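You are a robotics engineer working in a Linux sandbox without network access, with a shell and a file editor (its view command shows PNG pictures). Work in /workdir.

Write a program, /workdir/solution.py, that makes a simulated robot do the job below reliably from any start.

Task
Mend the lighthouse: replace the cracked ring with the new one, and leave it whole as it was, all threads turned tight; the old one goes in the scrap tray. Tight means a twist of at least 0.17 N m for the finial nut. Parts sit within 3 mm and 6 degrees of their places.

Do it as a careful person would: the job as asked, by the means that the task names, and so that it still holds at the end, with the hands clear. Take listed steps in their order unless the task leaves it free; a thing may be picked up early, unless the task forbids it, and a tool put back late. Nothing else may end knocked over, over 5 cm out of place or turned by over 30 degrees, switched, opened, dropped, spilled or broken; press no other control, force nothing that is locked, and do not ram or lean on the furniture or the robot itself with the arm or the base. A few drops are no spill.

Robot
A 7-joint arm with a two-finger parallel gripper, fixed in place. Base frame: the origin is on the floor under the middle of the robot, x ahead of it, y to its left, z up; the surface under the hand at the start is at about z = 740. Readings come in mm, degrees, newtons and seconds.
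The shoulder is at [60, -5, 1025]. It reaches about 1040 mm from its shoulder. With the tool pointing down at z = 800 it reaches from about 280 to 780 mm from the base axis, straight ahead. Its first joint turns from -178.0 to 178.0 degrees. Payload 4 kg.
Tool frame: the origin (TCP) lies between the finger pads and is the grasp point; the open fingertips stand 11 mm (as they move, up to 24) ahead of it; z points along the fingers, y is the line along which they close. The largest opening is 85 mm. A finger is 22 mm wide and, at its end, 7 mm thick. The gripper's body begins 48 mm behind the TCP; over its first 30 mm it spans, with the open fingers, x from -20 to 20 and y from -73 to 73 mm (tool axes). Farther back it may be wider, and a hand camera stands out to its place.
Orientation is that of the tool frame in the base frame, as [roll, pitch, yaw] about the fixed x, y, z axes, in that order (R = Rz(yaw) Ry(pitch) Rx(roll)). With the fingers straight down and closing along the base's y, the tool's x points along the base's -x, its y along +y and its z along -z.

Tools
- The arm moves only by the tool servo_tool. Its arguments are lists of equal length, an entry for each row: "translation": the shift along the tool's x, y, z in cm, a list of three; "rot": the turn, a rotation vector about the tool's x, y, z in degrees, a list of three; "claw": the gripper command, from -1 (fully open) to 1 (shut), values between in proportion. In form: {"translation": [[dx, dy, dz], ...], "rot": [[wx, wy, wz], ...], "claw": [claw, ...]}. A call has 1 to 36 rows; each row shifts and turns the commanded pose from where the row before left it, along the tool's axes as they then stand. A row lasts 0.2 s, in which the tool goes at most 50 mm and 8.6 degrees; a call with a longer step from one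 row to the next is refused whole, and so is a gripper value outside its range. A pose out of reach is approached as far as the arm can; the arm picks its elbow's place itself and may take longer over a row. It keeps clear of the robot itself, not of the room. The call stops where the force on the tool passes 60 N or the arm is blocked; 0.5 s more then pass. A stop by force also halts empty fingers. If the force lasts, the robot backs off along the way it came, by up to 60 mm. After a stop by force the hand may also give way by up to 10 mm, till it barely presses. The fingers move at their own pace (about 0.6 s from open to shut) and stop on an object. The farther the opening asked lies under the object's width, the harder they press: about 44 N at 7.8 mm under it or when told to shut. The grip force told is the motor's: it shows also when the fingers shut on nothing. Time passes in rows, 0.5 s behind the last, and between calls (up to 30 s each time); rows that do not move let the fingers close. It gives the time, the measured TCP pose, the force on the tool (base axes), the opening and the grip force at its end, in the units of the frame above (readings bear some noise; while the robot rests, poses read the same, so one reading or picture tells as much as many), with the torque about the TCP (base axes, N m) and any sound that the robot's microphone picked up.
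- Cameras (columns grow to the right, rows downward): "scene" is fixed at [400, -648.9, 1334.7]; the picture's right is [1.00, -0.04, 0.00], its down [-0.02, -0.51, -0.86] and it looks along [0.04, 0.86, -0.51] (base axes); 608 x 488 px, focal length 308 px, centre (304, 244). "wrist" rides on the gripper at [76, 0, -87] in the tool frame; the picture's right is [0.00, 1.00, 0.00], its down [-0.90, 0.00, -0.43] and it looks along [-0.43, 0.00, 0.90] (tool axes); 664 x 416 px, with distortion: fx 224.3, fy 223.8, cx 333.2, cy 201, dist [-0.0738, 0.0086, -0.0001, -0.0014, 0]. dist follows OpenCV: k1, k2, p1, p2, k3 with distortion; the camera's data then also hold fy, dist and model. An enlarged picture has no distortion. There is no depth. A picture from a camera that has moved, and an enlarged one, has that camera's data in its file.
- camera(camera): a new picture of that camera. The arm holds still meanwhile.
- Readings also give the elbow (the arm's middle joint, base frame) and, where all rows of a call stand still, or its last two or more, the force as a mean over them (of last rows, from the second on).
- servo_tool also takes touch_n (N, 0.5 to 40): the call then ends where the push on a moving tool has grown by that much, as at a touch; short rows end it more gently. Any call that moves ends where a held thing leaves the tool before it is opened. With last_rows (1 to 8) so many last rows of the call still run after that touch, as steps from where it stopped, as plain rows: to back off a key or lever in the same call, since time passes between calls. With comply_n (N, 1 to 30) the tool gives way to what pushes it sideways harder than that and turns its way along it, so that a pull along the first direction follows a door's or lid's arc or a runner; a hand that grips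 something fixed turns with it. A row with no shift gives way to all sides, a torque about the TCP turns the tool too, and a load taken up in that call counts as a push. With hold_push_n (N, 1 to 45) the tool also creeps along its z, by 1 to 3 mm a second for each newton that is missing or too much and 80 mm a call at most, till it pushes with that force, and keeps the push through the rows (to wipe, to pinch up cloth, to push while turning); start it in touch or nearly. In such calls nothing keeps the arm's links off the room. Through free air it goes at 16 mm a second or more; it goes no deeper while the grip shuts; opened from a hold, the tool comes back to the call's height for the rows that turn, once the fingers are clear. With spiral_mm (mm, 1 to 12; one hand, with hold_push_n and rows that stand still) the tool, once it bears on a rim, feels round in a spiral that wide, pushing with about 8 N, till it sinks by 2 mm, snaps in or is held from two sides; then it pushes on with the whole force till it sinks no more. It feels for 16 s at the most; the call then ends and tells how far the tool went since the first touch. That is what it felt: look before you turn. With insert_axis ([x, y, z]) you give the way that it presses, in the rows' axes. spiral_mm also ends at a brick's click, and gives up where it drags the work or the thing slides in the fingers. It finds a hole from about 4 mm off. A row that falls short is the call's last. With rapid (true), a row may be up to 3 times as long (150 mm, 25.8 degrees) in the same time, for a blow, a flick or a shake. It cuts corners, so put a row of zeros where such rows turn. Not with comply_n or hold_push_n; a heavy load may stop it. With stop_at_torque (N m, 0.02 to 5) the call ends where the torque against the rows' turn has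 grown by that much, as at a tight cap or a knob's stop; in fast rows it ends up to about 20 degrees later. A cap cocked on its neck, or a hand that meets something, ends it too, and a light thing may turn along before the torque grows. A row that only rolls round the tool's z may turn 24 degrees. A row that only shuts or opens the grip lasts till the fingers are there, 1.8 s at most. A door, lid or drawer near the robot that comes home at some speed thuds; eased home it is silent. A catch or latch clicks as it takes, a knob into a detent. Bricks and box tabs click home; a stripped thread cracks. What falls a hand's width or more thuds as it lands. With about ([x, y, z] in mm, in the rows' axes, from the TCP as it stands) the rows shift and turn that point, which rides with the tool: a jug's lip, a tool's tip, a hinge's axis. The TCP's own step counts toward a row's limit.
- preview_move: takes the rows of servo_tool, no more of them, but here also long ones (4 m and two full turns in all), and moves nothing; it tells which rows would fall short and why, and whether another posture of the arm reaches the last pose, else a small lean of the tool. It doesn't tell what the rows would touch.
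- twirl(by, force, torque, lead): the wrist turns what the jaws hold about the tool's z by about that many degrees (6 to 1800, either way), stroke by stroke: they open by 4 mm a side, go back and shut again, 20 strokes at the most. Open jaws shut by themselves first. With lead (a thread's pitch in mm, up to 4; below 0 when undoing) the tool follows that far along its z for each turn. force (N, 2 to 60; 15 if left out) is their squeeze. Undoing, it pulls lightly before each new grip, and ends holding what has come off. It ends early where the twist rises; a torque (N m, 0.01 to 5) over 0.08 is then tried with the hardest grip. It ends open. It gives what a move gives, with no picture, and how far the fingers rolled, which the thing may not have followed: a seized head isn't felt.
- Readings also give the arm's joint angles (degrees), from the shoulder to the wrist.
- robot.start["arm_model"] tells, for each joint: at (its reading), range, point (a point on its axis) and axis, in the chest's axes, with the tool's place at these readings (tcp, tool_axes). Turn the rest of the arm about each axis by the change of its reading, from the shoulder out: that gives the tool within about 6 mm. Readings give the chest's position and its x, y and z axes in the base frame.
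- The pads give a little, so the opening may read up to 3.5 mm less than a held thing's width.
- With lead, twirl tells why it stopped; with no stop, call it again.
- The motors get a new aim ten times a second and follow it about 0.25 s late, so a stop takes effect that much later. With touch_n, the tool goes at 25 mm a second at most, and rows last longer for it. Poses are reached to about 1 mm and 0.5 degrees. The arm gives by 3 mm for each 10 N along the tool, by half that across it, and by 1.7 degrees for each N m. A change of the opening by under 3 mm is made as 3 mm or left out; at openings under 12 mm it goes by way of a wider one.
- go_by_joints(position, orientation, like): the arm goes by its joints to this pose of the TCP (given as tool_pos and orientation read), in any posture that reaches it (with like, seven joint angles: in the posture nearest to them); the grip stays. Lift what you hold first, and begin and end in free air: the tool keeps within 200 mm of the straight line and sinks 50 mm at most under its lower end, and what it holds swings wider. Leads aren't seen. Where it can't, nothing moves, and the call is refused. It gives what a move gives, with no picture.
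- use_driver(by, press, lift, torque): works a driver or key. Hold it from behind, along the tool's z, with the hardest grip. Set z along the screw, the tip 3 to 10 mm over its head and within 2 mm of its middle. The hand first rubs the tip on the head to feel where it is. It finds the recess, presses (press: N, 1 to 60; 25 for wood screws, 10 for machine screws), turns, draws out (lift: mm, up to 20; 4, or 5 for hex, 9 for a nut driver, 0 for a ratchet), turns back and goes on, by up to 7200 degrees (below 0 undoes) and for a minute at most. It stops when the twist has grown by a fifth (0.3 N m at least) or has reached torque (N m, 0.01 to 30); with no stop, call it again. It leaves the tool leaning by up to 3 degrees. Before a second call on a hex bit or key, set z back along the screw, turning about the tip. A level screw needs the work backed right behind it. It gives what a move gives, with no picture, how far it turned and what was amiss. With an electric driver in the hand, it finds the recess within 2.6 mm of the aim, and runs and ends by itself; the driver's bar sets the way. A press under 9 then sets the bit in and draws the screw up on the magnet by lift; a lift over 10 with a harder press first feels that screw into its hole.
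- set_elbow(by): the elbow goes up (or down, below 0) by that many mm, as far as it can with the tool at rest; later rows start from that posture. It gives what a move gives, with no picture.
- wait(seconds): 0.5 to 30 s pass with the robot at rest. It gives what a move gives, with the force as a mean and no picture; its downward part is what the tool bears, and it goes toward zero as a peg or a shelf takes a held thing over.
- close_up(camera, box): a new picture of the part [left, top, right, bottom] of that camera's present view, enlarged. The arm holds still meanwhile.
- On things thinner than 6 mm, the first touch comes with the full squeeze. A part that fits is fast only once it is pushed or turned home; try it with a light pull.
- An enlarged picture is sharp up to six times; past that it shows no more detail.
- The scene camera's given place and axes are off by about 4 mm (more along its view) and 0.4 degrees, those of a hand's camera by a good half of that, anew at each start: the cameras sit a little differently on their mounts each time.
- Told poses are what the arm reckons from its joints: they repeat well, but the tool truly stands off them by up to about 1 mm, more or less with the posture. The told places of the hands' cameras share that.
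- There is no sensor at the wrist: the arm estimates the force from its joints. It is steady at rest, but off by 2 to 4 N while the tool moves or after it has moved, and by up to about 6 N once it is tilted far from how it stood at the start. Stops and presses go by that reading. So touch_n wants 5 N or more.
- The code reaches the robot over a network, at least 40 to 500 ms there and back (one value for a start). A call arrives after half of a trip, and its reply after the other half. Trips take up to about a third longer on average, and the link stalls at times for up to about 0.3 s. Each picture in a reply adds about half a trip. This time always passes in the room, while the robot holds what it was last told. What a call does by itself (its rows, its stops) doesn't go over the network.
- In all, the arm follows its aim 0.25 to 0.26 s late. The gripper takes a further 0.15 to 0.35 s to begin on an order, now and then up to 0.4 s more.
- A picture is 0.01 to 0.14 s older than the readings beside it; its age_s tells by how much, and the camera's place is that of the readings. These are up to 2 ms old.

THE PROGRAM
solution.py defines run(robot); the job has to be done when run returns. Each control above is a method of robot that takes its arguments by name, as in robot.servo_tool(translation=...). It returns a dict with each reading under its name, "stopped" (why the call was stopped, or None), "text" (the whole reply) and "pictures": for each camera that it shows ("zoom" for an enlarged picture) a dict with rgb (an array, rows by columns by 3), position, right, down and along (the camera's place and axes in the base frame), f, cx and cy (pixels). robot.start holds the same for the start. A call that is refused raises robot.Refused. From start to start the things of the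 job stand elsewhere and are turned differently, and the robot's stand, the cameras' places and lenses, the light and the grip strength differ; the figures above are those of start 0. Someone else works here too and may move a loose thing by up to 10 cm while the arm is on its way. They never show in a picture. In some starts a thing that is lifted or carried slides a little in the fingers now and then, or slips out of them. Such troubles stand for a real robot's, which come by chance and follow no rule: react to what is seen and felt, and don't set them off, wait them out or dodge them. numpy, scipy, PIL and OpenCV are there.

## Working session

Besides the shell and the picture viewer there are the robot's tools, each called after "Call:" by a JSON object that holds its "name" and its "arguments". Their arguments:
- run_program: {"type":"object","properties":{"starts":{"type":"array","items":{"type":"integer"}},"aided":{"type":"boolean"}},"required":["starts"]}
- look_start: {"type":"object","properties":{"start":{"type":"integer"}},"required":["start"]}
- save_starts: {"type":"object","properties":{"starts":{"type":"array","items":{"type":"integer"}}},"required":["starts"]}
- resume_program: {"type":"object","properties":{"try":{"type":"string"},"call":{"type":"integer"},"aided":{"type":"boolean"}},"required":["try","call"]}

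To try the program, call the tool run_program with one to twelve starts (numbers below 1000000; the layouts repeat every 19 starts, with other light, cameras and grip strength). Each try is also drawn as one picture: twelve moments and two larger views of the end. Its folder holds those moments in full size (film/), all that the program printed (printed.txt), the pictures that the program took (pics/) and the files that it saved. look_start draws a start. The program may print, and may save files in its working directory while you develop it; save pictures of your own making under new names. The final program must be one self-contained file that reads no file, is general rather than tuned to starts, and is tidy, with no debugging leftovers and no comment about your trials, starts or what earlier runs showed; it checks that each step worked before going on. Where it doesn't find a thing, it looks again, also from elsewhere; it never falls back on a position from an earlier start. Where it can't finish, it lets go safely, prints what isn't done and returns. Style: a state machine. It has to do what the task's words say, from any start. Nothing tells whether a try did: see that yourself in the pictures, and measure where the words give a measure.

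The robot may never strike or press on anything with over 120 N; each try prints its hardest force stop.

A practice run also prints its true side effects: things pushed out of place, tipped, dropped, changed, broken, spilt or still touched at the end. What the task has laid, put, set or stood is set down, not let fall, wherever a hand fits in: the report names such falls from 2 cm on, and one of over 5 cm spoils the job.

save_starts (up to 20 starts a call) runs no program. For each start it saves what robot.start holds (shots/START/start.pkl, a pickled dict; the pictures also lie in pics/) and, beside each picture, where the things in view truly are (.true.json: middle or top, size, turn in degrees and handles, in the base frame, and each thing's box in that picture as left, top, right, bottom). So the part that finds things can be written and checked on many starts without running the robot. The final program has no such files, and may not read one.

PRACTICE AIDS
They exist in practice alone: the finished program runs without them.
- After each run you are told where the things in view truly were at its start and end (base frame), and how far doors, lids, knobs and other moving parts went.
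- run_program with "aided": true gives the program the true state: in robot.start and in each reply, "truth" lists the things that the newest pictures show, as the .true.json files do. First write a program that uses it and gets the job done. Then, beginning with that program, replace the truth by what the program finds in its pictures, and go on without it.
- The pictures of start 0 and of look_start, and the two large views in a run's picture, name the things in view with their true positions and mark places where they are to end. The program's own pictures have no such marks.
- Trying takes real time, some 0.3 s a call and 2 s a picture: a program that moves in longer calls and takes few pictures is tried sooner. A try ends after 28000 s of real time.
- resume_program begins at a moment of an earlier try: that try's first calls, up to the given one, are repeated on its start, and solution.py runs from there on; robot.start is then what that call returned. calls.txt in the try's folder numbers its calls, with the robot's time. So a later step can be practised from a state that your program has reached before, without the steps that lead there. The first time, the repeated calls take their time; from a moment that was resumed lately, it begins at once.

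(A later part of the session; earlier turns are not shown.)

```bash
cd /workdir && cat src/a_geometry.py src/b_vision.py src/c_kit.py
```

```text
"""Mend the lighthouse: take the stack off its rod, swap the cracked ring, build it up again.

Lengths are mm and angles degrees, in the robot's base frame unless a name says otherwise.
Every part is a body of revolution, so it is found by fitting its rims to picture edges.
"""
from collections import Counter
from copy import copy
from dataclasses import dataclass, replace
from enum import Enum
from itertools import product

import cv2
import numpy as np
from scipy import ndimage
from scipy.optimize import least_squares
from scipy.spatial.transform import Rotation

# ------------------------------------------------------------------------------ geometry

UP = np.array([0.0, 0.0, 1.0])
CAMERA_IN_TOOL = np.array([76.0, 0.0, -87.0])


def unit(v):
    return v / (np.linalg.norm(v, axis=-1, keepdims=True) + 1e-12)


def turn(rotvec_deg):
    return cv2.Rodrigues(np.radians(np.asarray(rotvec_deg, float)))[0]


def rotvec(rotation):
    return Rotation.from_matrix(rotation).as_rotvec(degrees=True)


def wrap(degrees):
    return (degrees + 180) % 360 - 180


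def turn_between(a, b):
    """The shortest rotation that takes direction a to direction b."""
    across = np.cross(a, b)
    if np.linalg.norm(across) < 1e-9:
        across = square_to(a)[0]
    return turn(unit(across) * angle_between(a, b))


def angle_between(a, b):
    return float(np.degrees(np.arccos(np.clip(unit(a) @ unit(b), -1, 1))))


def square_to(axis):
    """Two unit vectors at right angles to the axis and to each other."""
    helper = np.array([1.0, 0, 0]) if abs(axis[0]) < 0.8 else np.array([0, 1.0, 0])
    u = unit(helper - axis * (helper @ axis))
    return u, np.cross(axis, u)


def level(degrees):
    """The level unit vector with this bearing."""
    a = np.radians(degrees)
    return np.stack([np.cos(a), np.sin(a), np.zeros_like(a)], -1)


def bearing(v):
    return float(np.degrees(np.arctan2(v[1], v[0])))


def at_height(p, z):
    return np.array([p[0], p[1], z], float)


def level_distance(a, b):
    return np.linalg.norm((np.asarray(a) - b)[..., :2], axis=-1)


def grid(centre, half, step):
    """A level square of points round the centre, as rows by columns by 3."""
    s = np.arange(-round(half / step), round(half / step) + 1) * step
    x, y = np.meshgrid(s, s, indexing="ij")
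    return centre + np.stack([x, y, np.zeros_like(x)], -1)


def hand_axes(heading, tilt=0.0):
    """Tool axes: fingers down, camera toward the heading, fingers leaning that way by tilt."""
    return turn(UP * heading) @ np.diag([1.0, -1.0, -1.0]) @ turn([0, tilt, 0])


def heading_of(axes):
    return bearing(axes[:, 1]) + 90


def glide(start, end, count, laps=0):
    """Count even steps from one (place, axes) to another, with laps more turns about the vertical."""
    yaw = wrap(heading_of(end[1]) - heading_of(start[1])) + 360 * laps
    rest = rotvec((turn(yaw * UP) @ start[1]).T @ end[1])
    return [(start[0] + t * (end[0] - start[0]), turn(t * yaw * UP) @ start[1] @ turn(t * rest))
            for t in np.linspace(0, 1, count + 1)]


def fingertip(width):
    """How far the fingertips stand ahead of the TCP at this opening."""
    return np.sqrt(57.15 ** 2 - (width / 2 - 5.3) ** 2) - 32.4


def finger_boxes(width):
    """The gripper as boxes (low corner, high corner) in the tool frame."""
    tip, half = fingertip(width), width / 2
    boxes = [([-20, -42, -100], [20, 42, -48])]
    for low, high in (([-11, half, tip - 38], [11, half + 7.5, tip]),
                      ([-9, half, tip - 42], [9, half + 14, tip - 5]),
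                      ([-20, half - 1, tip - 54], [20, half + 14, tip - 35]),
                      ([-20, 8, -85], [20, half + 31, tip - 46])):
        boxes.append((low, high))
        boxes.append(([low[0], -high[1], low[2]], [high[0], -low[1], high[2]]))
    return np.array(boxes, float)


def hand_points(width):
    """Points all through the fingers, the gripper's body and its camera, in the tool frame."""
    boxes = [*finger_boxes(width), ([60, -14, -115], [97, 14, -85]), ([-56, -20, -121], [-35, 20, -83]),
             ([-37, -37, -300], [37, 37, -100]), ([37, -25, -165], [80, 25, -145])]
    blocks = [np.meshgrid(*[np.linspace(a, b, int((b - a) / 20) + 2) for a, b in zip(low, high)])
              for low, high in boxes]
    return np.vstack([np.stack(block, -1).reshape(-1, 3) for block in blocks])


@dataclass
class Pose:
    """Where a round part is: the middle of its underside, and the way its top points."""
    foot: np.ndarray
    axis: np.ndarray

    def point(self, height):
        return self.foot + height * self.axis

    def moved(self, rotation, shift):
        return Pose(rotation @ self.foot + shift, rotation @ self.axis)

    @property
    def lean(self):
        return angle_between(self.axis, UP)


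def upright(foot):
    return Pose(np.array(foot, float), UP)


# -------------------------------------------------------------------------------- vision

BENCH_HEIGHT = 740.0    # roughly; it is measured from the tower
BENCH_COLOUR = np.array([89.0, 110.0, 136.0])


def tint(rgb, name):
    """How much each balanced colour looks like the named material, from 0 to 1."""
    r, g, b = np.moveaxis(np.log(np.asarray(rgb) + 6.0), -1, 0)

    def above(value, low, high):
        return np.clip((value - low) / (high - low), 0, 1)

    if name == "bench":
        return above(b - r, 0.1, 0.22) * above(g, 3.5, 3.9)
    if name == "red":
        return above(r - g, 0.25, 0.65) * above(2 * (b - g) + (r - g), 0.0, 0.3)
    if name == "green":
        return above(g - r, 0.08, 0.3) * above(g - b, 0.0, 0.12)
    if name == "brass":
        return above(g - b, 0.25, 0.55) * above((g - b) - (r - g), 0.0, 0.15) * above(r - g, -0.1, 0.0)
    if name == "white":
        return above(g, 4.0, 4.6) * above(r - b, -0.22, -0.1) * above(b - r, -0.6, -0.4)
    if name == "dark":
        return above(-g, -5.1, -4.5) * above(r - b, -0.3, -0.18) * above(g - r, -0.35, -0.2)
    raise ValueError(name)


class View:
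    """A picture with its camera; for the wrist camera also with the hand that is in it."""

    def __init__(self, picture, gains, reading=None):
        self.rgb = cv2.GaussianBlur(np.asarray(picture["rgb"], np.float32), (0, 0), 0.8) * gains
        self.tone = np.log(self.rgb + 20.0)
        self.glare = 240.0 * gains
        self.focal = np.array([picture["f"], picture.get("fy", picture["f"])])
        self.centre = np.array([picture["cx"], picture["cy"]]) - 0.5
        self.dist = picture.get("dist")
        self.eye = np.array(picture["position"], float)
        self.axes = np.column_stack([picture[k] for k in ("right", "down", "along")])
        self.hand = None
        if reading is not None:
            axes = Rotation.from_euler("xyz", reading["orientation"], degrees=True).as_matrix()
            self.hand = np.array(reading["tool_pos"], float), axes, finger_boxes(reading["width"])

    def corrected(self, offset):
        """The view with its camera moved by a shift and a turn in its own axes."""
        view = copy(self)
        view.eye, view.axes = self.eye + self.axes @ offset[:3], self.axes @ turn(offset[3:])
        return view

    def turned_to(self, point, sighted):
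        """The view with its camera turned so that the point shows where the sighted one did."""
        return self.corrected(np.r_[0, 0, 0, rotvec(turn_between(sighted - self.eye, point - self.eye)) @ self.axes])

    def project(self, points):
        c = (points - self.eye) @ self.axes
        depth = np.maximum(c[..., 2], 1e-3)
        x, y = c[..., 0] / depth, c[..., 1] / depth
        if self.dist is not None:
            k1, k2, p1, p2 = self.dist[:4]
            r2 = np.minimum(x * x + y * y, 9.0)
            g = 1 + k1 * r2 + k2 * r2 * r2
            x, y = (x * g + 2 * p1 * x * y + p2 * (r2 + 2 * x * x),
                    y * g + p1 * (r2 + 2 * y * y) + 2 * p2 * x * y)
        return np.stack([x, y], -1) * self.focal + self.centre

    def pixels_per_mm(self, point):
        return self.focal[0] / max((point - self.eye) @ self.axes[:, 2], 20.0)

    def sees(self, points, margin=1.0):
        """Which points lie in the picture and are not behind the gripper."""
        uv = self.project(points)
        size = np.array(self.rgb.shape[1::-1])
        seen = np.all((uv > 2) & (uv < size - 3), -1)
        if self.hand is not None:
            tcp, axes, boxes = self.hand
            eye = (self.eye - tcp) @ axes
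            slope = 1 / ((points - self.eye) @ axes + 1e-9)
            for low, high in boxes:
                a, b = (low - margin - eye) * slope, (high + margin - eye) * slope
                enter, leave = np.minimum(a, b).max(-1), np.maximum(a, b).min(-1)
                seen &= ~((enter < leave) & (enter < 1) & (leave > 0))
        return seen

    @staticmethod
    def _sample(image, uv):
        flat = uv.reshape(-1, 2).astype(np.float32)
        padded = np.resize(flat, (-(-len(flat) // 1024), 1024, 2))
        found = cv2.remap(image, padded, None, cv2.INTER_LINEAR, borderMode=cv2.BORDER_REPLICATE)
        return found.reshape(-1, 3)[:len(flat)].reshape(*uv.shape[:-1], 3)

    def colour(self, points):
        return self._sample(self.rgb, self.project(points))

    def contrast(self, uv, normal, gap=1.0):
        """The change of colour across each pixel place, along its normal."""
        step = self._sample(self.tone, uv + gap * normal) - self._sample(self.tone, uv - gap * normal)
        return np.linalg.norm(step, axis=-1)

    def normals(self, points, tangents):
        along = unit(self.project(points + 0.2 * tangents) - self.project(points))
        return np.stack([along[..., 1], -along[..., 0]], -1)


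def white_balance(picture, bench_point):
    """The gains that give the bench round this point its daylight colour."""
    view = View(picture, np.float32(1))
    cells = grid(bench_point, 350, 10)
    rgb = view.colour(cells[view.sees(cells)])
    rgb = rgb[(rgb[:, 1] > 45) & (rgb[:, 2] < 245)]
    if len(rgb) < 50:
        return np.float32(1)
    blueness = np.log((rgb[:, 2] + 6) / (rgb[:, 0] + 6))
    return np.float32(BENCH_COLOUR / np.median(rgb[blueness > np.percentile(blueness, 85) - 0.1], 0))


@dataclass
class Shape:
    """A body of revolution, in (radius, height) pairs."""
    profile: list       # the outside, from the bottom up
    rims: list          # the circles that show as edges
    patches: list       # (radius, height, material) circles of known colour
    bore: float = 0.0   # radius of the hole through it
    solid: list = None  # what blocks the view, where that is less than the profile

    @property
    def height(self):
        return self.profile[-1][1]

    @property
    def radius(self):
        return max(r for r, _ in self.profile)

    def threaded(self):
        """The shape as it shows with the rod through its hole."""
        return replace(self, rims=[rim for rim in self.rims if rim[0] != BORE])

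    def lowest(self, axis, up=UP):
        """The height of the body's lowest point over its foot."""
        cos = np.clip(axis @ up, -1, 1)
        return min(h * cos - r * np.sqrt(1 - cos * cos) for r, h in self.profile)

    def middle(self, pose):
        return pose.point(self.height / 2)

    def centred(self, middle, axis):
        return Pose(middle - axis * self.height / 2, axis)

    def resting(self, place, axis):
        """The pose with this axis whose middle is over the place and that touches it."""
        return Pose(at_height(place - axis * self.height / 2, place[2] - self.lowest(axis)), axis)

    def points(self, pose):
        u, v = square_to(pose.axis)
        a = np.linspace(0, 2 * np.pi, 12, endpoint=False)[:, None]
        return np.vstack([pose.point(h) + r * (np.cos(a) * u + np.sin(a) * v) for r, h in self.profile])

    def hides(self, pose, points, eye):
        """Which of these points on the body are behind the body itself."""
        radii, heights = np.array(self.solid or self.profile, float).T
        steps = np.geomspace(0.8, 70, 16)[:, None, None]
        ray = points - pose.foot + steps * unit(eye - points)
        h = ray @ pose.axis
        r = np.linalg.norm(ray - h[..., None] * pose.axis, axis=-1)
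        inside = (h > heights[0] + 0.03) & (h < heights[-1] - 0.03) & (r > self.bore + 0.03)
        return np.any(inside & (r < np.interp(h, heights, radii) - 0.03), 0)

    def edges(self, pose, view, count=72):
        """The rims and side lines that the view should show, as points and their tangents."""
        u, v = square_to(pose.axis)
        points, tangents = [], []
        for r, h in self.rims:
            a = np.linspace(0, 2 * np.pi, count if r > 8 else count // 2, endpoint=False)[:, None]
            points.append(pose.point(h) + r * (np.cos(a) * u + np.sin(a) * v))
            tangents.append(np.cos(a) * v - np.sin(a) * u)
        to_eye = view.eye - pose.foot
        eye_h = to_eye @ pose.axis
        out = to_eye - eye_h * pose.axis
        for (r0, h0), (r1, h1) in zip(self.profile, self.profile[1:]):
            if h1 - h0 < 5:
                continue
            cos = (r0 + (r1 - r0) * (eye_h - h0) / (h1 - h0)) / (np.linalg.norm(out) + 1e-9)
            if abs(cos) > 0.85:
                continue
            t = np.linspace(0.15, 0.85, max(2, int((h1 - h0) * count / 170)))[:, None]
            for sin in np.sqrt(1 - cos * cos) * np.array([1, -1]):
                side = cos * unit(out) + sin * np.cross(pose.axis, unit(out))
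                low, high = pose.point(h0) + r0 * side, pose.point(h1) + r1 * side
                points.append(low + t * (high - low))
                tangents.append(np.tile(unit(high - low), (len(t), 1)))
        points, tangents = np.vstack(points), np.vstack(tangents)
        shown = ~self.hides(pose, points, view.eye)
        return points[shown], tangents[shown]

    def colour_points(self, pose, view, count=12):
        """For each material, the points of its patches that face the view."""
        u, v = square_to(pose.axis)
        a = np.linspace(0, 2 * np.pi, count, endpoint=False)[:, None]
        for material in {patch[2] for patch in self.patches}:
            points = np.vstack([pose.point(h) + r * (np.cos(a) * u + np.sin(a) * v)
                                for r, h, made_of in self.patches if made_of == material])
            shown = ~self.hides(pose, points, view.eye)
            if shown.sum() > 2:
                yield material, points[shown]

    def colour_match(self, pose, view):
        """How well the view's colours fit the shape at this pose; glare counts as half a fit."""
        fits = []
        for material, points in self.colour_points(pose, view):
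            rgb, seen = view.colour(points), view.sees(points)
            if seen.sum() > 2:
                fits.append(np.maximum(tint(rgb, material), 0.5 * np.any(rgb > view.glare, -1))[seen].mean())
        return float(min(fits, default=0.0))


def score_shifts(shape, pose, view, shifts, step):
    """How well the shape matches the view at each shift from the pose, from 0 to 1."""
    gap = max(1.0, 0.6 * step * view.pixels_per_mm(pose.foot))
    points, tangents = shape.edges(pose, view, 32)
    normals = view.normals(points, tangents)
    moved = points + shifts[:, None]
    seen = view.sees(moved)
    across = view.contrast(view.project(moved), normals, gap)
    along = view.contrast(view.project(moved), normals[:, ::-1] * [1, -1], gap)
    strength = np.maximum(across - along, 0)
    edge = (seen * strength / (strength + 0.08)).sum(1) / np.maximum(seen.sum(1), 0.6 * len(points))
    colours = [tint(view.colour(points + shifts[:, None]), material).mean(1)
               for material, points in shape.colour_points(pose, view, 8)]
    return edge * (0.25 + 0.75 * np.mean(colours or [0.0], 0))


def best_shift(shape, pose, view, half, step):
    """The pose, slid level by up to half, that matches the view best."""
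    shifts = grid(np.zeros(3), half, step).reshape(-1, 3)
    return Pose(pose.foot + shifts[score_shifts(shape, pose, view, shifts, step).argmax()], pose.axis)


@dataclass
class Matches:
    """Edge points of a model, and where a view shows an edge next to each."""
    points: np.ndarray
    normals: np.ndarray
    found: np.ndarray
    weights: np.ndarray
    scale: float

    def misses(self, view, points):
        return np.sum((view.project(points) - self.found) * self.normals, -1) / self.scale


def match_edges(shape, pose, view, reach):
    """Look up to reach to both sides of each model edge point for the picture's edge."""
    points, tangents = shape.edges(pose, view)
    seen = view.sees(points, 0.6)
    points, tangents = points[seen], tangents[seen]
    scale = view.pixels_per_mm(shape.middle(pose))
    if len(points) == 0:
        return Matches(points, np.zeros((0, 2)), np.zeros((0, 2)), np.zeros(0), scale)
    uv, normals = view.project(points), view.normals(points, tangents)
    span = max(2.5, reach * scale)
    offsets = np.arange(-np.ceil(2 * span) - 1, np.ceil(2 * span) + 2) / 2
    places = uv[:, None] + offsets[:, None] * normals[:, None]
    sideways = (normals[:, ::-1] * [1, -1])[:, None]
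    strength = np.mean([view.contrast(places + s * sideways, normals[:, None]) for s in (-1, 0, 1)], 0)
    before, here, after = strength[:, :-2], strength[:, 1:-1], strength[:, 2:]
    merit = np.sqrt(here) * (here >= before) * (here >= after) * np.exp(-(offsets[1:-1] / span) ** 2)
    rows, best = np.arange(len(points)), merit.argmax(1)
    before, here, after = before[rows, best], here[rows, best], after[rows, best]
    offset = offsets[1:-1][best] + 0.25 * np.clip((after - before) / (2 * here - before - after + 1e-6), -1, 1)
    weights = np.clip((here - 0.03) / 0.09, 0, 1) * (merit[rows, best] > 0)
    return Matches(points, normals, uv + offset[:, None] * normals, weights, scale)


def fit_edges(shape, state, place, spread, reaches):
    """Adjust state so that the shape's edges lie on those of some views.

    place(state) gives the shape's pose and the views; spread is how far each number may be off.
    Returns the state and the share of the model's edge that the views bear out.
    """
    first, spread = state.copy(), np.asarray(spread, float)
    for reach in reaches:
        pose, views = place(state)
        matches = [match_edges(shape, pose, view, reach) for view in views]
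        weights = np.concatenate([m.weights for m in matches])
        noise = np.concatenate([np.full(len(m.points), max(reach / 4, 0.5 / m.scale)) for m in matches])
        if weights.sum() < 8:
            return state, 0.0

        def misses(trial):
            new, new_views = place(trial)
            rotation = turn_between(pose.axis, new.axis)
            return np.concatenate([m.misses(view, (m.points - pose.foot) @ rotation.T + new.foot)
                                   for m, view in zip(matches, new_views)])

        base = misses(state)
        slopes = np.column_stack([(misses(state + d) - base) / 0.01 for d in 0.01 * np.eye(len(state))])
        change = np.zeros(len(state))
        for _ in range(8):
            miss = base + slopes @ change
            w = weights / (1 + (miss / noise) ** 2) ** 2 / (4 * noise ** 2)
            normal = slopes.T @ (w[:, None] * slopes) + np.diag(spread ** -2)
            change = np.linalg.solve(normal, (first - state) / spread ** 2 - slopes.T @ (w * base))
        state = state + change
        close = np.abs(misses(state)) < np.maximum(2 * noise, 0.45)
    return state, float(np.mean(close * (weights > 0.2)))


def fit_pose(shape, pose, views, shift=(5, 5, 5), lean=5.0, reach=2.5):
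    """Refine a pose that may be off by about shift and lean; gives the pose and its support.

    Views from several places agree only to a millimetre, so each of them may shift by that much.
    """
    middle, (u, v) = shape.middle(pose), square_to(pose.axis)
    spread = [*shift, lean, lean] + [0.7 if len(views) > 1 else 0.001] * (2 * len(views))

    def place(state):
        axis = turn(state[3] * u + state[4] * v) @ pose.axis
        return (shape.centred(middle + state[:3], axis),
                [view.corrected(np.r_[slack, 0, 0, 0, 0]) for view, slack in zip(views, state[5:].reshape(-1, 2))])

    state, support = fit_edges(shape, np.zeros(len(spread)), place, spread, [*np.geomspace(reach, 0.6, 5), 0.6])
    return place(state)[0], support
# ------------------------------------------------------------------------------- the kit

BORE = 3.3              # radius of the hole through the parts
ROD_TOP = 199.0         # over the bench, as are the seats
THREAD_PITCH = 1.25
THREAD_LEAD_IN = 3.0    # how far the nut drops over the rod before it has to be turned
TRAY_SIZE = (110.0, 100.0)
TRAY_FLOOR, TRAY_RIM = 4.0, 22.0
ROD_TILT = 39.0         # leaning so, the hand clears the rod and the camera looks down the hole
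ROD_YAW = 65.0          # turned so from straight outward, the leaning hand keeps its wrist bent
TILT_RANGE = (-35.0, 55.0)  # within which the hand and its camera clear the bench
SPARE_OPENING = 15.0    # the open fingers stand this much wider than the part
PROBES = [np.zeros(3), *(1.1 * level(np.arange(0, 720, 120) + np.repeat([0, 60], 3))),
          *(2.2 * level(np.arange(0, 360, 40)))]    # level shifts at which a hole is tried on the rod


def ring_shape(foot, top, material):
    return Shape([(foot, 0), (top, 26)], [(foot, 0), (top, 26), (BORE, 0), (BORE, 26)],
                 [(9, 26, material), (17, 26, material), (9, 0, material), (17, 0, material),
                  ((foot + top) / 2, 13, material)], BORE)


ROD_TIP = Shape([(3, 0), (3, 8), (2, 9)], [(3, 8), (2, 9)], [(1, 9, "brass")])
RING = ring_shape(25, 22.6, "white")
BAND = ring_shape(23, 20.6, "red")
GALLERY = Shape([(21, 0), (29, 2), (29, 10), (28.4, 18), (9.4, 18.1), (9.4, 29), (8, 31)],
                [(29, 2), (BORE, 0), (28.4, 18), (26.8, 18.3), (8, 31), (BORE, 31)],
                [(23, 10, "dark"), (27.6, 18.2, "dark"), (29, 6, "dark"), (18, 0, "dark"),
                 (6, 31, "brass"), (9.4, 25, "brass")], BORE,
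                [(21, 0), (29, 2), (29, 10), (14, 10.1), (14, 15), (9.3, 17), (9.3, 29), (8, 31)])
GLASS = Shape([(19, 0), (19, 26)], [(r, h) for r in (19, 15.4) for h in (0, 3, 23, 26)],
              [(17.2, 26, "brass"), (17.2, 0, "brass"), (19, 24.5, "brass"), (19, 1.5, "brass")], 15.4,
              [(19, 0), (19, 3), (0, 3.1), (0, 22.9), (19, 23), (19, 26)])
ROOF = Shape([(22, 0), (22, 8), (6, 20)], [(22, 0), (BORE, 0), (21.85, 8), (BORE, 20)],
             [(18, 11, "green"), (12, 15.5, "green"), (22, 4, "green"), (14, 0, "green")], BORE)
NUT = Shape([(7, 0), (7, 3.5), (12.5, 5.5), (12.5, 14.3), (4, 17.5), (2, 24)],
            [(7, 0), (12.5, 5.5), (12.5, 14.3), (4, 17.5), (2, 24)],
            [(9, 15.6, "brass"), (12.5, 10, "brass"), (10, 4.6, "brass")])
CROWN = Shape(ROOF.profile[:2] + [(r, h + 20) for r, h in NUT.profile],
              [(22, 0), (22, 8)] + [(r, h + 20) for r, h in NUT.rims[1:]],
              [(19, 10.3, "green"), (22, 4, "green"), (9, 35.6, "brass")])
STRIPES = [(28, 46, "white"), (26, 69, "red"), (24, 95, "white"), (22, 117, "red"),
           (29, 146, "dark"), (20, 179, "green")]


@dataclass(eq=False)
class Part:
    name: str
    shape: Shape
    seat: float                 # height of its foot in the finished tower
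    wall: tuple                 # the heights between which the fingers may take it
    gap: float = 2.5            # how far the fingers stay over what it stands on
    tilt: float = ROD_TILT      # of the hand that takes it to and from the rod
    squeeze: float = 8.0        # the opening asked lies this far under its width
    rights_itself: float = 20.0  # let go at up to this lean, it settles on its foot
    pose: Pose = None           # where it lies, if that is known
    lost_at: np.ndarray = None  # where to begin looking for it, if not
    heading: float = None       # of the hand that let go of it; taken so again, it keeps its turn

    @property
    def width(self):
        return 2 * self.shape.radius


def kit():
    return (Part("cracked ring", RING, 82, (0, 26), gap=4),
            Part("new ring", RING, 82, (0, 26), gap=4),
            Part("narrow band", BAND, 108, (0, 26), gap=4),
            Part("lamp gallery", GALLERY, 134, (0, 18)),
            Part("lantern glass", GLASS, 144, (0, 26), gap=11, squeeze=4),
            Part("lantern roof", ROOF, 170, (0, 8), gap=2, rights_itself=55),
            Part("finial nut", NUT, 190, (5.5, 14.3), tilt=0, rights_itself=10))
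```

```bash
cd /workdir && cat src/d_arm.py src/e_find.py src/f_site.py
```

```text
# ------------------------------------------------------------------------------- the arm

class Trouble(Exception):
    """A step did not work; the message says how."""


class Slipped(Trouble):
    """The part has left the fingers."""


class FellShort(Trouble):
    """The arm did not bring the hand to its pose."""


class Chain:
    """The arm's joints, for judging how easily it reaches a pose of the hand."""

    def __init__(self, start):
        model = start["arm_model"]
        chest, origin = np.array(start["chest axes"]).T, np.array(start["chest position"])
        self.rest, self.limits = np.array(model["at"]), np.array(model["range"])
        self.points = np.array(model["point"]) @ chest.T + origin
        self.hinges = unit(np.array(model["axis"]) @ chest.T)
        self.tcp = chest @ model["tcp"] + origin
        self.axes = chest @ np.array(model["tool_axes"]).T
        self.shoulder = self.points[1]

    def outward(self, point):
        return bearing(point - self.shoulder)

    def _forward(self, angles):
        rotation, shift, points, hinges = np.eye(3), np.zeros(3), [], []
        for point, hinge, angle in zip(self.points, self.hinges, angles - self.rest):
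            points.append(rotation @ point + shift)
            hinges.append(rotation @ hinge)
            rotation = rotation @ turn(hinge * angle)
            shift = points[-1] - rotation @ point
        return rotation @ self.tcp + shift, rotation @ self.axes, np.array(points), np.array(hinges)

    def posture(self, tcp, axes):
        """Joint angles with the elbow up, and the degrees left to a joint's limit or a straight wrist."""
        outward = self.outward(tcp - 300 * axes[:, 2])
        angles = np.array([outward, 25, 0, 90, 0, 65, wrap(heading_of(axes) - outward)])
        for _ in range(30):
            at, facing, points, hinges = self._forward(angles)
            miss = np.r_[(tcp - at) / 300, np.radians(rotvec(axes @ facing.T)), -np.radians(angles[2])]
            if np.abs(miss).max() < 2e-3:
                angles = wrap(angles)
                return angles, min(*(angles - self.limits[:, 0]), *(self.limits[:, 1] - angles), angles[5])
            slopes = np.vstack([np.cross(hinges, at - points).T / 300, hinges.T, np.eye(7)[2]])
            step = np.linalg.solve(slopes.T @ slopes + 1e-3 * np.eye(7), slopes.T @ miss)
            angles = angles + np.degrees(step * min(1, 0.3 / np.abs(step).max()))
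        return wrap(angles), -90.0


class Arm:
    """Moves, grips and pictures, in the base frame."""

    def __init__(self, robot):
        self.robot = robot
        self.reading = robot.start
        self.chain = Chain(robot.start)
        wrist, scene = (robot.start["pictures"][camera] for camera in ("wrist", "scene"))
        bench_point = at_height(self.tcp, BENCH_HEIGHT)
        self.gains = white_balance(wrist, bench_point)
        self.first_view = View(wrist, self.gains, robot.start)
        self.room_view = View(scene, white_balance(scene, bench_point))
        self.mount = np.zeros(6)
        self.opening = self.width
        self.least_width = 0.0
        self.aim = self.tcp, self.axes

    @property
    def tcp(self):
        return np.array(self.reading["tool_pos"], float)

    @property
    def axes(self):
        return Rotation.from_euler("xyz", self.reading["orientation"], degrees=True).as_matrix()

    @property
    def width(self):
        return float(self.reading["width"])

    @property
    def joints(self):
        return np.array(self.reading["joint angles"], float)

    @property
    def twisted(self):
        """Whether the arm is rolled over, so that straight moves would run it into a joint's limit."""
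        joints = self.joints
        return (joints[1] < 0 and abs(joints[2]) > 45) or abs(joints[4]) > 100

    def _call(self, control, **arguments):
        try:
            reply = getattr(self.robot, control)(**arguments)
        except self.robot.Refused as refusal:
            raise Trouble(f"{control} was refused: {refusal}") from None
        if "tool_pos" in reply:
            self.reading = reply
        return reply

    def _check_hold(self):
        if self.least_width and (self.width < self.least_width or self.reading["grip_force"] < 4):
            self.least_width = 0.0
            self.aim = self.tcp, self.axes
            raise Slipped("it slipped out of the fingers")

    def _rows(self, rows, **options):
        claw = float(np.clip(1 - 2 * self.opening / 85, -1, 1))
        shifts, turns = np.array(rows).transpose(1, 0, 2)
        return self._call("servo_tool", translation=(shifts / 10).tolist(), rot=turns.tolist(),
                          claw=[claw] * len(rows), **options)["stopped"]

    def move(self, tcp, axes=None, speed=150.0, touch=None, laps=0):
        """Go straight to the pose. With touch (N), stop at a touch and tell if there was one."""
        start, facing = self.aim
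        end = tcp, facing if axes is None else axes
        swing = 36 * np.linalg.norm(rotvec(facing.T @ glide(self.aim, end, 36, laps)[1][1]))
        count = int(max(np.linalg.norm(tcp - start) / (0.2 * speed), swing / min(7, speed / 10))) + 1
        poses = glide(self.aim, end, count, laps)
        rows = [((b - a) @ before, rotvec(before.T @ after)) for (a, before), (b, after) in zip(poses, poses[1:])]
        for first in range(0, count, 36):
            stopped = self._rows(rows[first:first + 36], **({"touch_n": touch} if touch else {}))
            if stopped and touch and "as much as was asked" in stopped:
                way = unit(tcp - start)
                self.aim = start + way * ((self.tcp - start) @ way), end[1]
                self._check_hold()
                return True
            self._arrive(poses[min(first + 36, count)], stopped)
        return False

    def _arrive(self, pose, stopped):
        self._check_hold()
        short = np.linalg.norm(self.tcp - pose[0]) > 6 or np.linalg.norm(rotvec(pose[1].T @ self.axes)) > 4
        self.aim = (self.tcp, self.axes) if stopped or short else pose
        if stopped and "force" in stopped:
            raise Trouble(stopped)
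        if stopped or short:
            raise FellShort(stopped or "the hand fell short of its pose")

    def shift(self, by, **options):
        return self.move(self.aim[0] + by, **options)

    def rise_to(self, height, speed=150.0):
        if height > self.aim[0][2] + 1:
            self.move(at_height(self.aim[0], height), speed=speed)

    def settle(self, point_in_tool, target, within=0.35):
        """Nudge the hand until a point that rides with it is at the target."""
        for _ in range(6):
            miss = target - self.tcp - self.axes @ point_in_tool
            if np.linalg.norm(miss * [1, 1, 0.5]) < within:
                return
            self.shift(0.7 * miss)

    def feel_down(self, expected, lowest, touch=6.0):
        """Go down until the hand is borne, and tell if it was; an early touch has to repeat."""
        before = np.inf
        while self.move(at_height(self.aim[0], lowest), speed=15, touch=touch):
            if self.tcp[2] < expected + 1.5 or self.tcp[2] > before - 1.0:
                return True
            before = self.tcp[2]
        return False

    def laps_to(self, tcp, axes):
        """The whole turns to add to the hand's yaw, so that its last joint stays within its range."""
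        change = self.chain.posture(tcp, axes)[0] - self.joints
        yaw = wrap(heading_of(axes) - heading_of(self.axes))
        return round((change[6] + self.chain.outward(tcp) - self.chain.outward(self.tcp) - yaw) / 360)

    def raise_elbow(self):
        if abs(self.joints[2]) > 20:
            self._call("set_elbow", by=300)
            self._check_hold()
            self.aim = self.tcp, self.axes

    def swing(self, tcp, axes):
        """Go by the joints, in free air, and end with the elbow up."""
        reply = self._call("go_by_joints", position=tcp.tolist(), like=self.chain.posture(tcp, axes)[0].tolist(),
                           orientation=Rotation.from_matrix(axes).as_euler("xyz", degrees=True).tolist())
        self._arrive((tcp, axes), reply["stopped"])

    def open_to(self, opening):
        self.least_width = 0.0
        self.opening = min(opening, 85.0)
        self._rows(np.zeros((1, 2, 3)))

    def grip(self, width, squeeze):
        """Close on something of about this width, and tell if it is there."""
        self.open_to(width - squeeze - 2)
        if width - 5.5 < self.width < width + 2.5 and self.reading["grip_force"] > 8:
            self.least_width = self.opening + 1
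        return self.least_width > 0

    def twirl(self, **arguments):
        """Gives the degrees that the fingers rolled, and why they stopped."""
        self.least_width = 0.0
        reply = self._call("twirl", **arguments)
        self.opening = self.width
        self.aim = self.tcp, self.axes
        return reply.get("fingers rolled", 0.0), reply["stopped"] or ""

    def look(self):
        picture = self._call("camera", camera="wrist")["pictures"]["wrist"]
        return View(picture, self.gains, self.reading).corrected(self.mount)

    def look_closely(self, point, size):
        """An enlarged wrist picture that shows at least size across, round the point."""
        view = self.first_view
        tcp, axes, _ = view.hand
        point = tcp + axes @ ((point - self.tcp) @ self.axes)
        middle, half = view.project(point), max(size / 2 * view.pixels_per_mm(point), 24)
        box = np.clip([middle - half, middle + half + 1], 0, view.rgb.shape[1::-1]).astype(int)
        if np.any(box[1] - box[0] < 16):
            raise Trouble("the place is out of the camera's view")
        picture = self._call("close_up", camera="wrist", box=box.ravel().tolist())["pictures"]["zoom"]
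        return View(picture, self.gains, self.reading).corrected(self.mount)


# ------------------------------------------------------------------------ finding things

def peaks(score, cells, apart, count):
    """The best-scoring cells that lie at least apart from each other, with their scores."""
    score, cells, found = score.ravel().copy(), cells.reshape(-1, 3), []
    while len(found) < count and score.max() > 0:
        best = score.argmax()
        found.append((cells[best], float(score[best])))
        score[level_distance(cells, cells[best]) < apart] = 0
    return found


def tower_guesses(views, shoulder, bench):
    """Places on the bench over which the views show the tower's stripes."""
    cells = grid(at_height(shoulder, bench), 900, 5)
    score = np.zeros(cells.shape[:2])
    for view in views:
        facing = unit((view.eye - cells) * [1, 1, 0])
        stripes = [ndimage.maximum_filter(tint(view.colour(points), material) * view.sees(points), 3)
                   for r, h, material in STRIPES for points in [cells + r * facing + h * UP]]
        score += np.prod(0.15 + 0.85 * np.array(stripes), 0)
    reach = level_distance(cells, shoulder)
    score = ndimage.gaussian_filter(score, 1.5) * (reach > 280) * (reach < 850)
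    return [place for place, merit in peaks(score, cells, 60, 3) if merit > 0.01]


def calibrate(views, guess):
    """Find the roof's foot and the wrist camera's true seat together, from views all round."""
    first = np.r_[guess, np.zeros(6)]
    spread = np.array([20, 20, 10, 3, 3, 3, 0.3, 0.3, 0.3])
    sighted = [view.project(CROWN.middle(best_shift(CROWN, upright(guess), view, 14, 1.0))) for view in views]

    def place(state):
        return upright(state[:3]), [view.corrected(state[3:]) for view in views]

    def misses(state):
        pose, corrected = place(state)
        middle = CROWN.middle(pose)
        off = [2 * (view.project(middle) - uv) / view.pixels_per_mm(middle) for view, uv in zip(corrected, sighted)]
        return np.r_[np.concatenate(off), (state - first) / spread]

    state = least_squares(misses, first, loss="soft_l1").x
    state, support = fit_edges(CROWN, state, place, spread, [2, 1.5, 1, 1, 0.8, 0.8])
    return state[:3], state[3:], support


def tray_in(view, near, reach):
    """The red tray on the bench within reach of near: its middle, its bearing and its merit."""
    step, side = 2.5, np.mean(TRAY_SIZE)
    cells = grid(near, reach + 90, step)
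    red = np.min([np.where(view.sees(layer, 3), tint(view.colour(layer), "red") - 0.5, 0)
                  for layer in (cells + 2 * UP, cells + (TRAY_RIM - 1) * UP)], 0).astype(np.float32)
    patch, best = grid(np.zeros(3), 90, step), (near, 0.0, -1.0)
    for yaw in np.arange(0, 90, 5.0):
        out = np.maximum(np.abs(patch @ level(yaw)), np.abs(patch @ level(yaw + 90))) - side / 2
        inside, rim, around = out < 0, (out < 0) & (out > -8), (out > 1) & (out < 10)
        kernel = 0.5 * inside / inside.sum() + 0.5 * rim / rim.sum() - around / around.sum()
        score = cv2.filter2D(red, -1, kernel.astype(np.float32), borderType=cv2.BORDER_CONSTANT)
        if score.max() > best[2]:
            best = cells.reshape(-1, 3)[score.argmax()], yaw, float(score.max())
    return best


def part_guesses(shape, view, cells):
    """Of these bench cells, those that look like the shape, or like a lone thing of its size."""
    cells = cells[view.sees(cells + shape.height / 2 * UP)]
    if len(cells) == 0:
        return []
    around, middles = level(np.arange(0, 360, 30.0)), cells[:, None] + shape.height / 2 * UP
    inner = view.colour(middles + 0.75 * shape.radius * around + 0.3 * shape.height * UP)
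    outer = view.colour(middles + (shape.radius + 15) * around)
    change = np.linalg.norm(np.log((inner + 20) / (outer + 20)), axis=-1)
    on_bench = tint(outer, "bench").mean(1)
    blob = (tint(inner, shape.patches[0][2]) * change / (change + 0.15)).mean(1) * (0.4 + 0.6 * on_bench)
    shifts, guesses = grid(np.zeros(3), 12, 3).reshape(-1, 3), []
    for place, strength in peaks(blob, cells, 30, 10):
        score = np.max([score_shifts(shape, shape.resting(place, axis), view, shifts, 3)
                        for axis in [UP, *level(np.arange(0, 360, 45.0))]], 0)
        guesses.append((place + shifts[score.argmax()], float(score.max() * np.sqrt(strength))))
    filled = 1 - tint(view.colour(middles + np.vstack([around, around / 2]) * 0.9 * shape.radius), "bench").mean(1)
    return guesses + peaks(0.3 * np.sqrt(filled) * on_bench ** 6, cells, 40, 4)


def favourite(guesses):
    """The guessed place that has the most merit, together with the guesses next to it."""
    return max((place for place, _ in guesses),
               key=lambda place: sum(merit for other, merit in guesses if level_distance(other, place) < 15))


def crossing(sighted):
    """The point nearest to the lines of sight of these (view, point) pairs."""
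    rays = [(unit(point - view.eye), point) for view, point in sighted]
    planes = [(np.eye(3) - np.outer(ray, ray), point) for ray, point in rays]
    return np.linalg.solve(sum(plane for plane, _ in planes), sum(plane @ point for plane, point in planes))


def sight(shape, middle, axis, views, half):
    """Slide the shape to its best match in each view; gives the merit, its pose and the views in line."""
    coarse, fine = (grid(np.zeros(3), *size).reshape(-1, 3) for size in ((half, 3), (3, 1)))
    pose, merit, sighted = shape.centred(middle, axis), 0.0, []
    for view in views:
        shifts = fine + coarse[score_shifts(shape, pose, view, coarse, 3).argmax()]
        scores = score_shifts(shape, pose, view, shifts, 1)
        merit += scores.max()
        sighted.append((view, middle + shifts[scores.argmax()]))
    middle = crossing(sighted)
    apart = sum(angle_between(middle - view.eye, point - view.eye) for view, point in sighted)
    return (merit / max(apart, 1), shape.centred(middle, axis),
            [view.turned_to(middle, point) for view, point in sighted])


def any_pose(shape, place, views):
    """The pose, however turned, that a thing near this place has in two views, and its support."""
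    def best_fit(sightings):
        return max((fit_pose(shape, fit_pose(shape, pose, aligned, lean=15, reach=3)[0], aligned, reach=1.5)
                    for _, pose, aligned in sightings), key=lambda fit: fit[1])

    axes = [UP, -UP] + [turn(lean * level(way)) @ UP for lean in (22, 45, 68, 90, 112, 135, 158)
                        for way in np.arange(0, 360, 16 / np.sin(np.radians(lean)) ** 1.3)]
    rated = [sight(shape, shape.middle(shape.resting(place, axis)), axis, views, 27) for axis in axes]
    best = best_fit(rated[:2] + sorted(rated[2:], key=lambda entry: -entry[0])[:20])
    for step in 11, 7:
        middle, axis, (u, v) = shape.middle(best[0]), best[0].axis, square_to(best[0].axis)
        nearby = [turn(step * (x * u + y * v)) @ axis for x, y in product((-1, 0, 1), repeat=2)]
        best = max(best, best_fit(sight(shape, middle, axis, views, 6) for axis in nearby), key=lambda fit: fit[1])
    return best


# ---------------------------------------------------------------- the bench and the grips

class Site:
    """What is known of the bench: where the rod and the tray stand, and where it is bare."""

    STEP = 5.0

    def __init__(self, foot):
        self.foot = foot
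        self.cells = grid(foot, 550, self.STEP)
        self.bare = np.zeros(self.cells.shape[:2], bool)
        self.tray, self.tray_bearing = None, 0.0

    @property
    def height(self):
        return self.foot[2]

    @property
    def rod_tip(self):
        return self.foot + ROD_TOP * UP

    def seat(self, part):
        return upright(self.foot + part.seat * UP)

    def note(self, view):
        """Take in where a wide picture shows bare bench."""
        rays = view.eye - self.cells
        seen = view.sees(self.cells, 4) & (unit(rays)[..., 2] > 0.55)
        for height in range(40, 220, 20):
            seen &= level_distance(self.cells + rays * height / rays[..., 2:], self.foot) > 36
        self.bare[seen] = tint(view.colour(self.cells[seen]), "bench") > 0.5

    def is_bare(self, points):
        index = np.round((points[..., :2] - self.cells[0, 0, :2]) / self.STEP).astype(int)
        index = np.clip(index, 0, len(self.cells) - 1)
        return self.bare[index[..., 0], index[..., 1]]

    def room(self):
        """For each cell, the distance to the nearest one that is not bare."""
        return self.STEP * ndimage.distance_transform_edt(np.pad(self.bare, 1))[1:-1, 1:-1]

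    def tray_holds(self, point, margin=0.0):
        sides = [abs((point - self.tray) @ level(self.tray_bearing + a)) for a in (0, 90)]
        return max(sides) < min(TRAY_SIZE) / 2 - margin

    def posts(self, stack_top, loose):
        """All that stands on the bench as upright cylinders: rows of x, y, radius and top."""
        posts = [(self.foot, 4, ROD_TOP), (self.foot, 30, stack_top), (self.foot, 75, 60)]
        posts += [(part.shape.middle(part.pose), part.shape.radius + 2,
                   part.shape.points(part.pose)[:, 2].max() + 5 - self.height) for part in loose]
        if self.tray is not None:
            half = np.mean(TRAY_SIZE) / 2
            posts += [(self.tray + half * level(way) + along * level(way + 90), 5, TRAY_RIM)
                      for way in self.tray_bearing + np.arange(0, 360, 90) for along in np.linspace(-half, half, 11)]
        return np.array([(*place[:2], radius, self.height + top) for place, radius, top in posts])


def clearance(points, posts):
    """How far the points keep from each post; below zero where they are inside."""
    beside = np.linalg.norm(points[:, None, :2] - posts[:, :2], axis=-1) - posts[:, 2]
    return np.maximum(beside, points[:, None, 2] - posts[:, 3]).min(0)


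def up_in_tool(tilt):
    return hand_axes(0, tilt).T @ UP


def hold_for(part, lean, tilts):
    """The pose in the tool frame in which the pads cover most of the part's wall.

    Its axis points up when the hand is tilted by lean. At each of the tilts, the fingers
    stay over the surface that the part then rests on.
    """
    axis, tip = up_in_tool(lean), fingertip(part.width)
    x, z = np.meshgrid(np.arange(-16, 16.1, 0.5), np.arange(-6, 40, 0.5))
    middles = np.column_stack([x.ravel(), np.zeros(x.size), z.ravel()])
    feet = middles - np.mean(part.wall) * axis
    wall = feet[:, None] + np.linspace(*part.wall, 9)[:, None] * axis
    depth = np.minimum(11 - np.abs(wall[..., 0]), tip - wall[..., 2])
    cover = np.clip(depth, -1, 6).mean(1) + 0.02 * middles[:, 2] - 0.01 * np.abs(middles[:, 0])
    hand, least = hand_points(part.width), part.gap if abs(lean - part.tilt) < 1 else 2.5
    for up in map(up_in_tool, tilts):
        gap = (hand @ up).min() - feet @ up - part.shape.lowest(axis, up)
        cover -= 5 * np.maximum(least - gap, 0)
    return Pose(feet[cover.argmax()], axis), float(cover.max())


def release_tilt(part, lean):
    """The tilt at which to set down a part that is upright at lean, and the regrips then left."""
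    low, high = TILT_RANGE
    nearest = np.clip(lean, low, high)
    if abs(lean - nearest) <= part.rights_itself:
        return nearest, (0 if abs(lean - part.tilt) < 1 else 1 + abs(lean - nearest) / 60)
    on_its_side = lean - 90 * np.sign(lean)
    return (on_its_side, 3) if low <= on_its_side <= high else (None, None)
```

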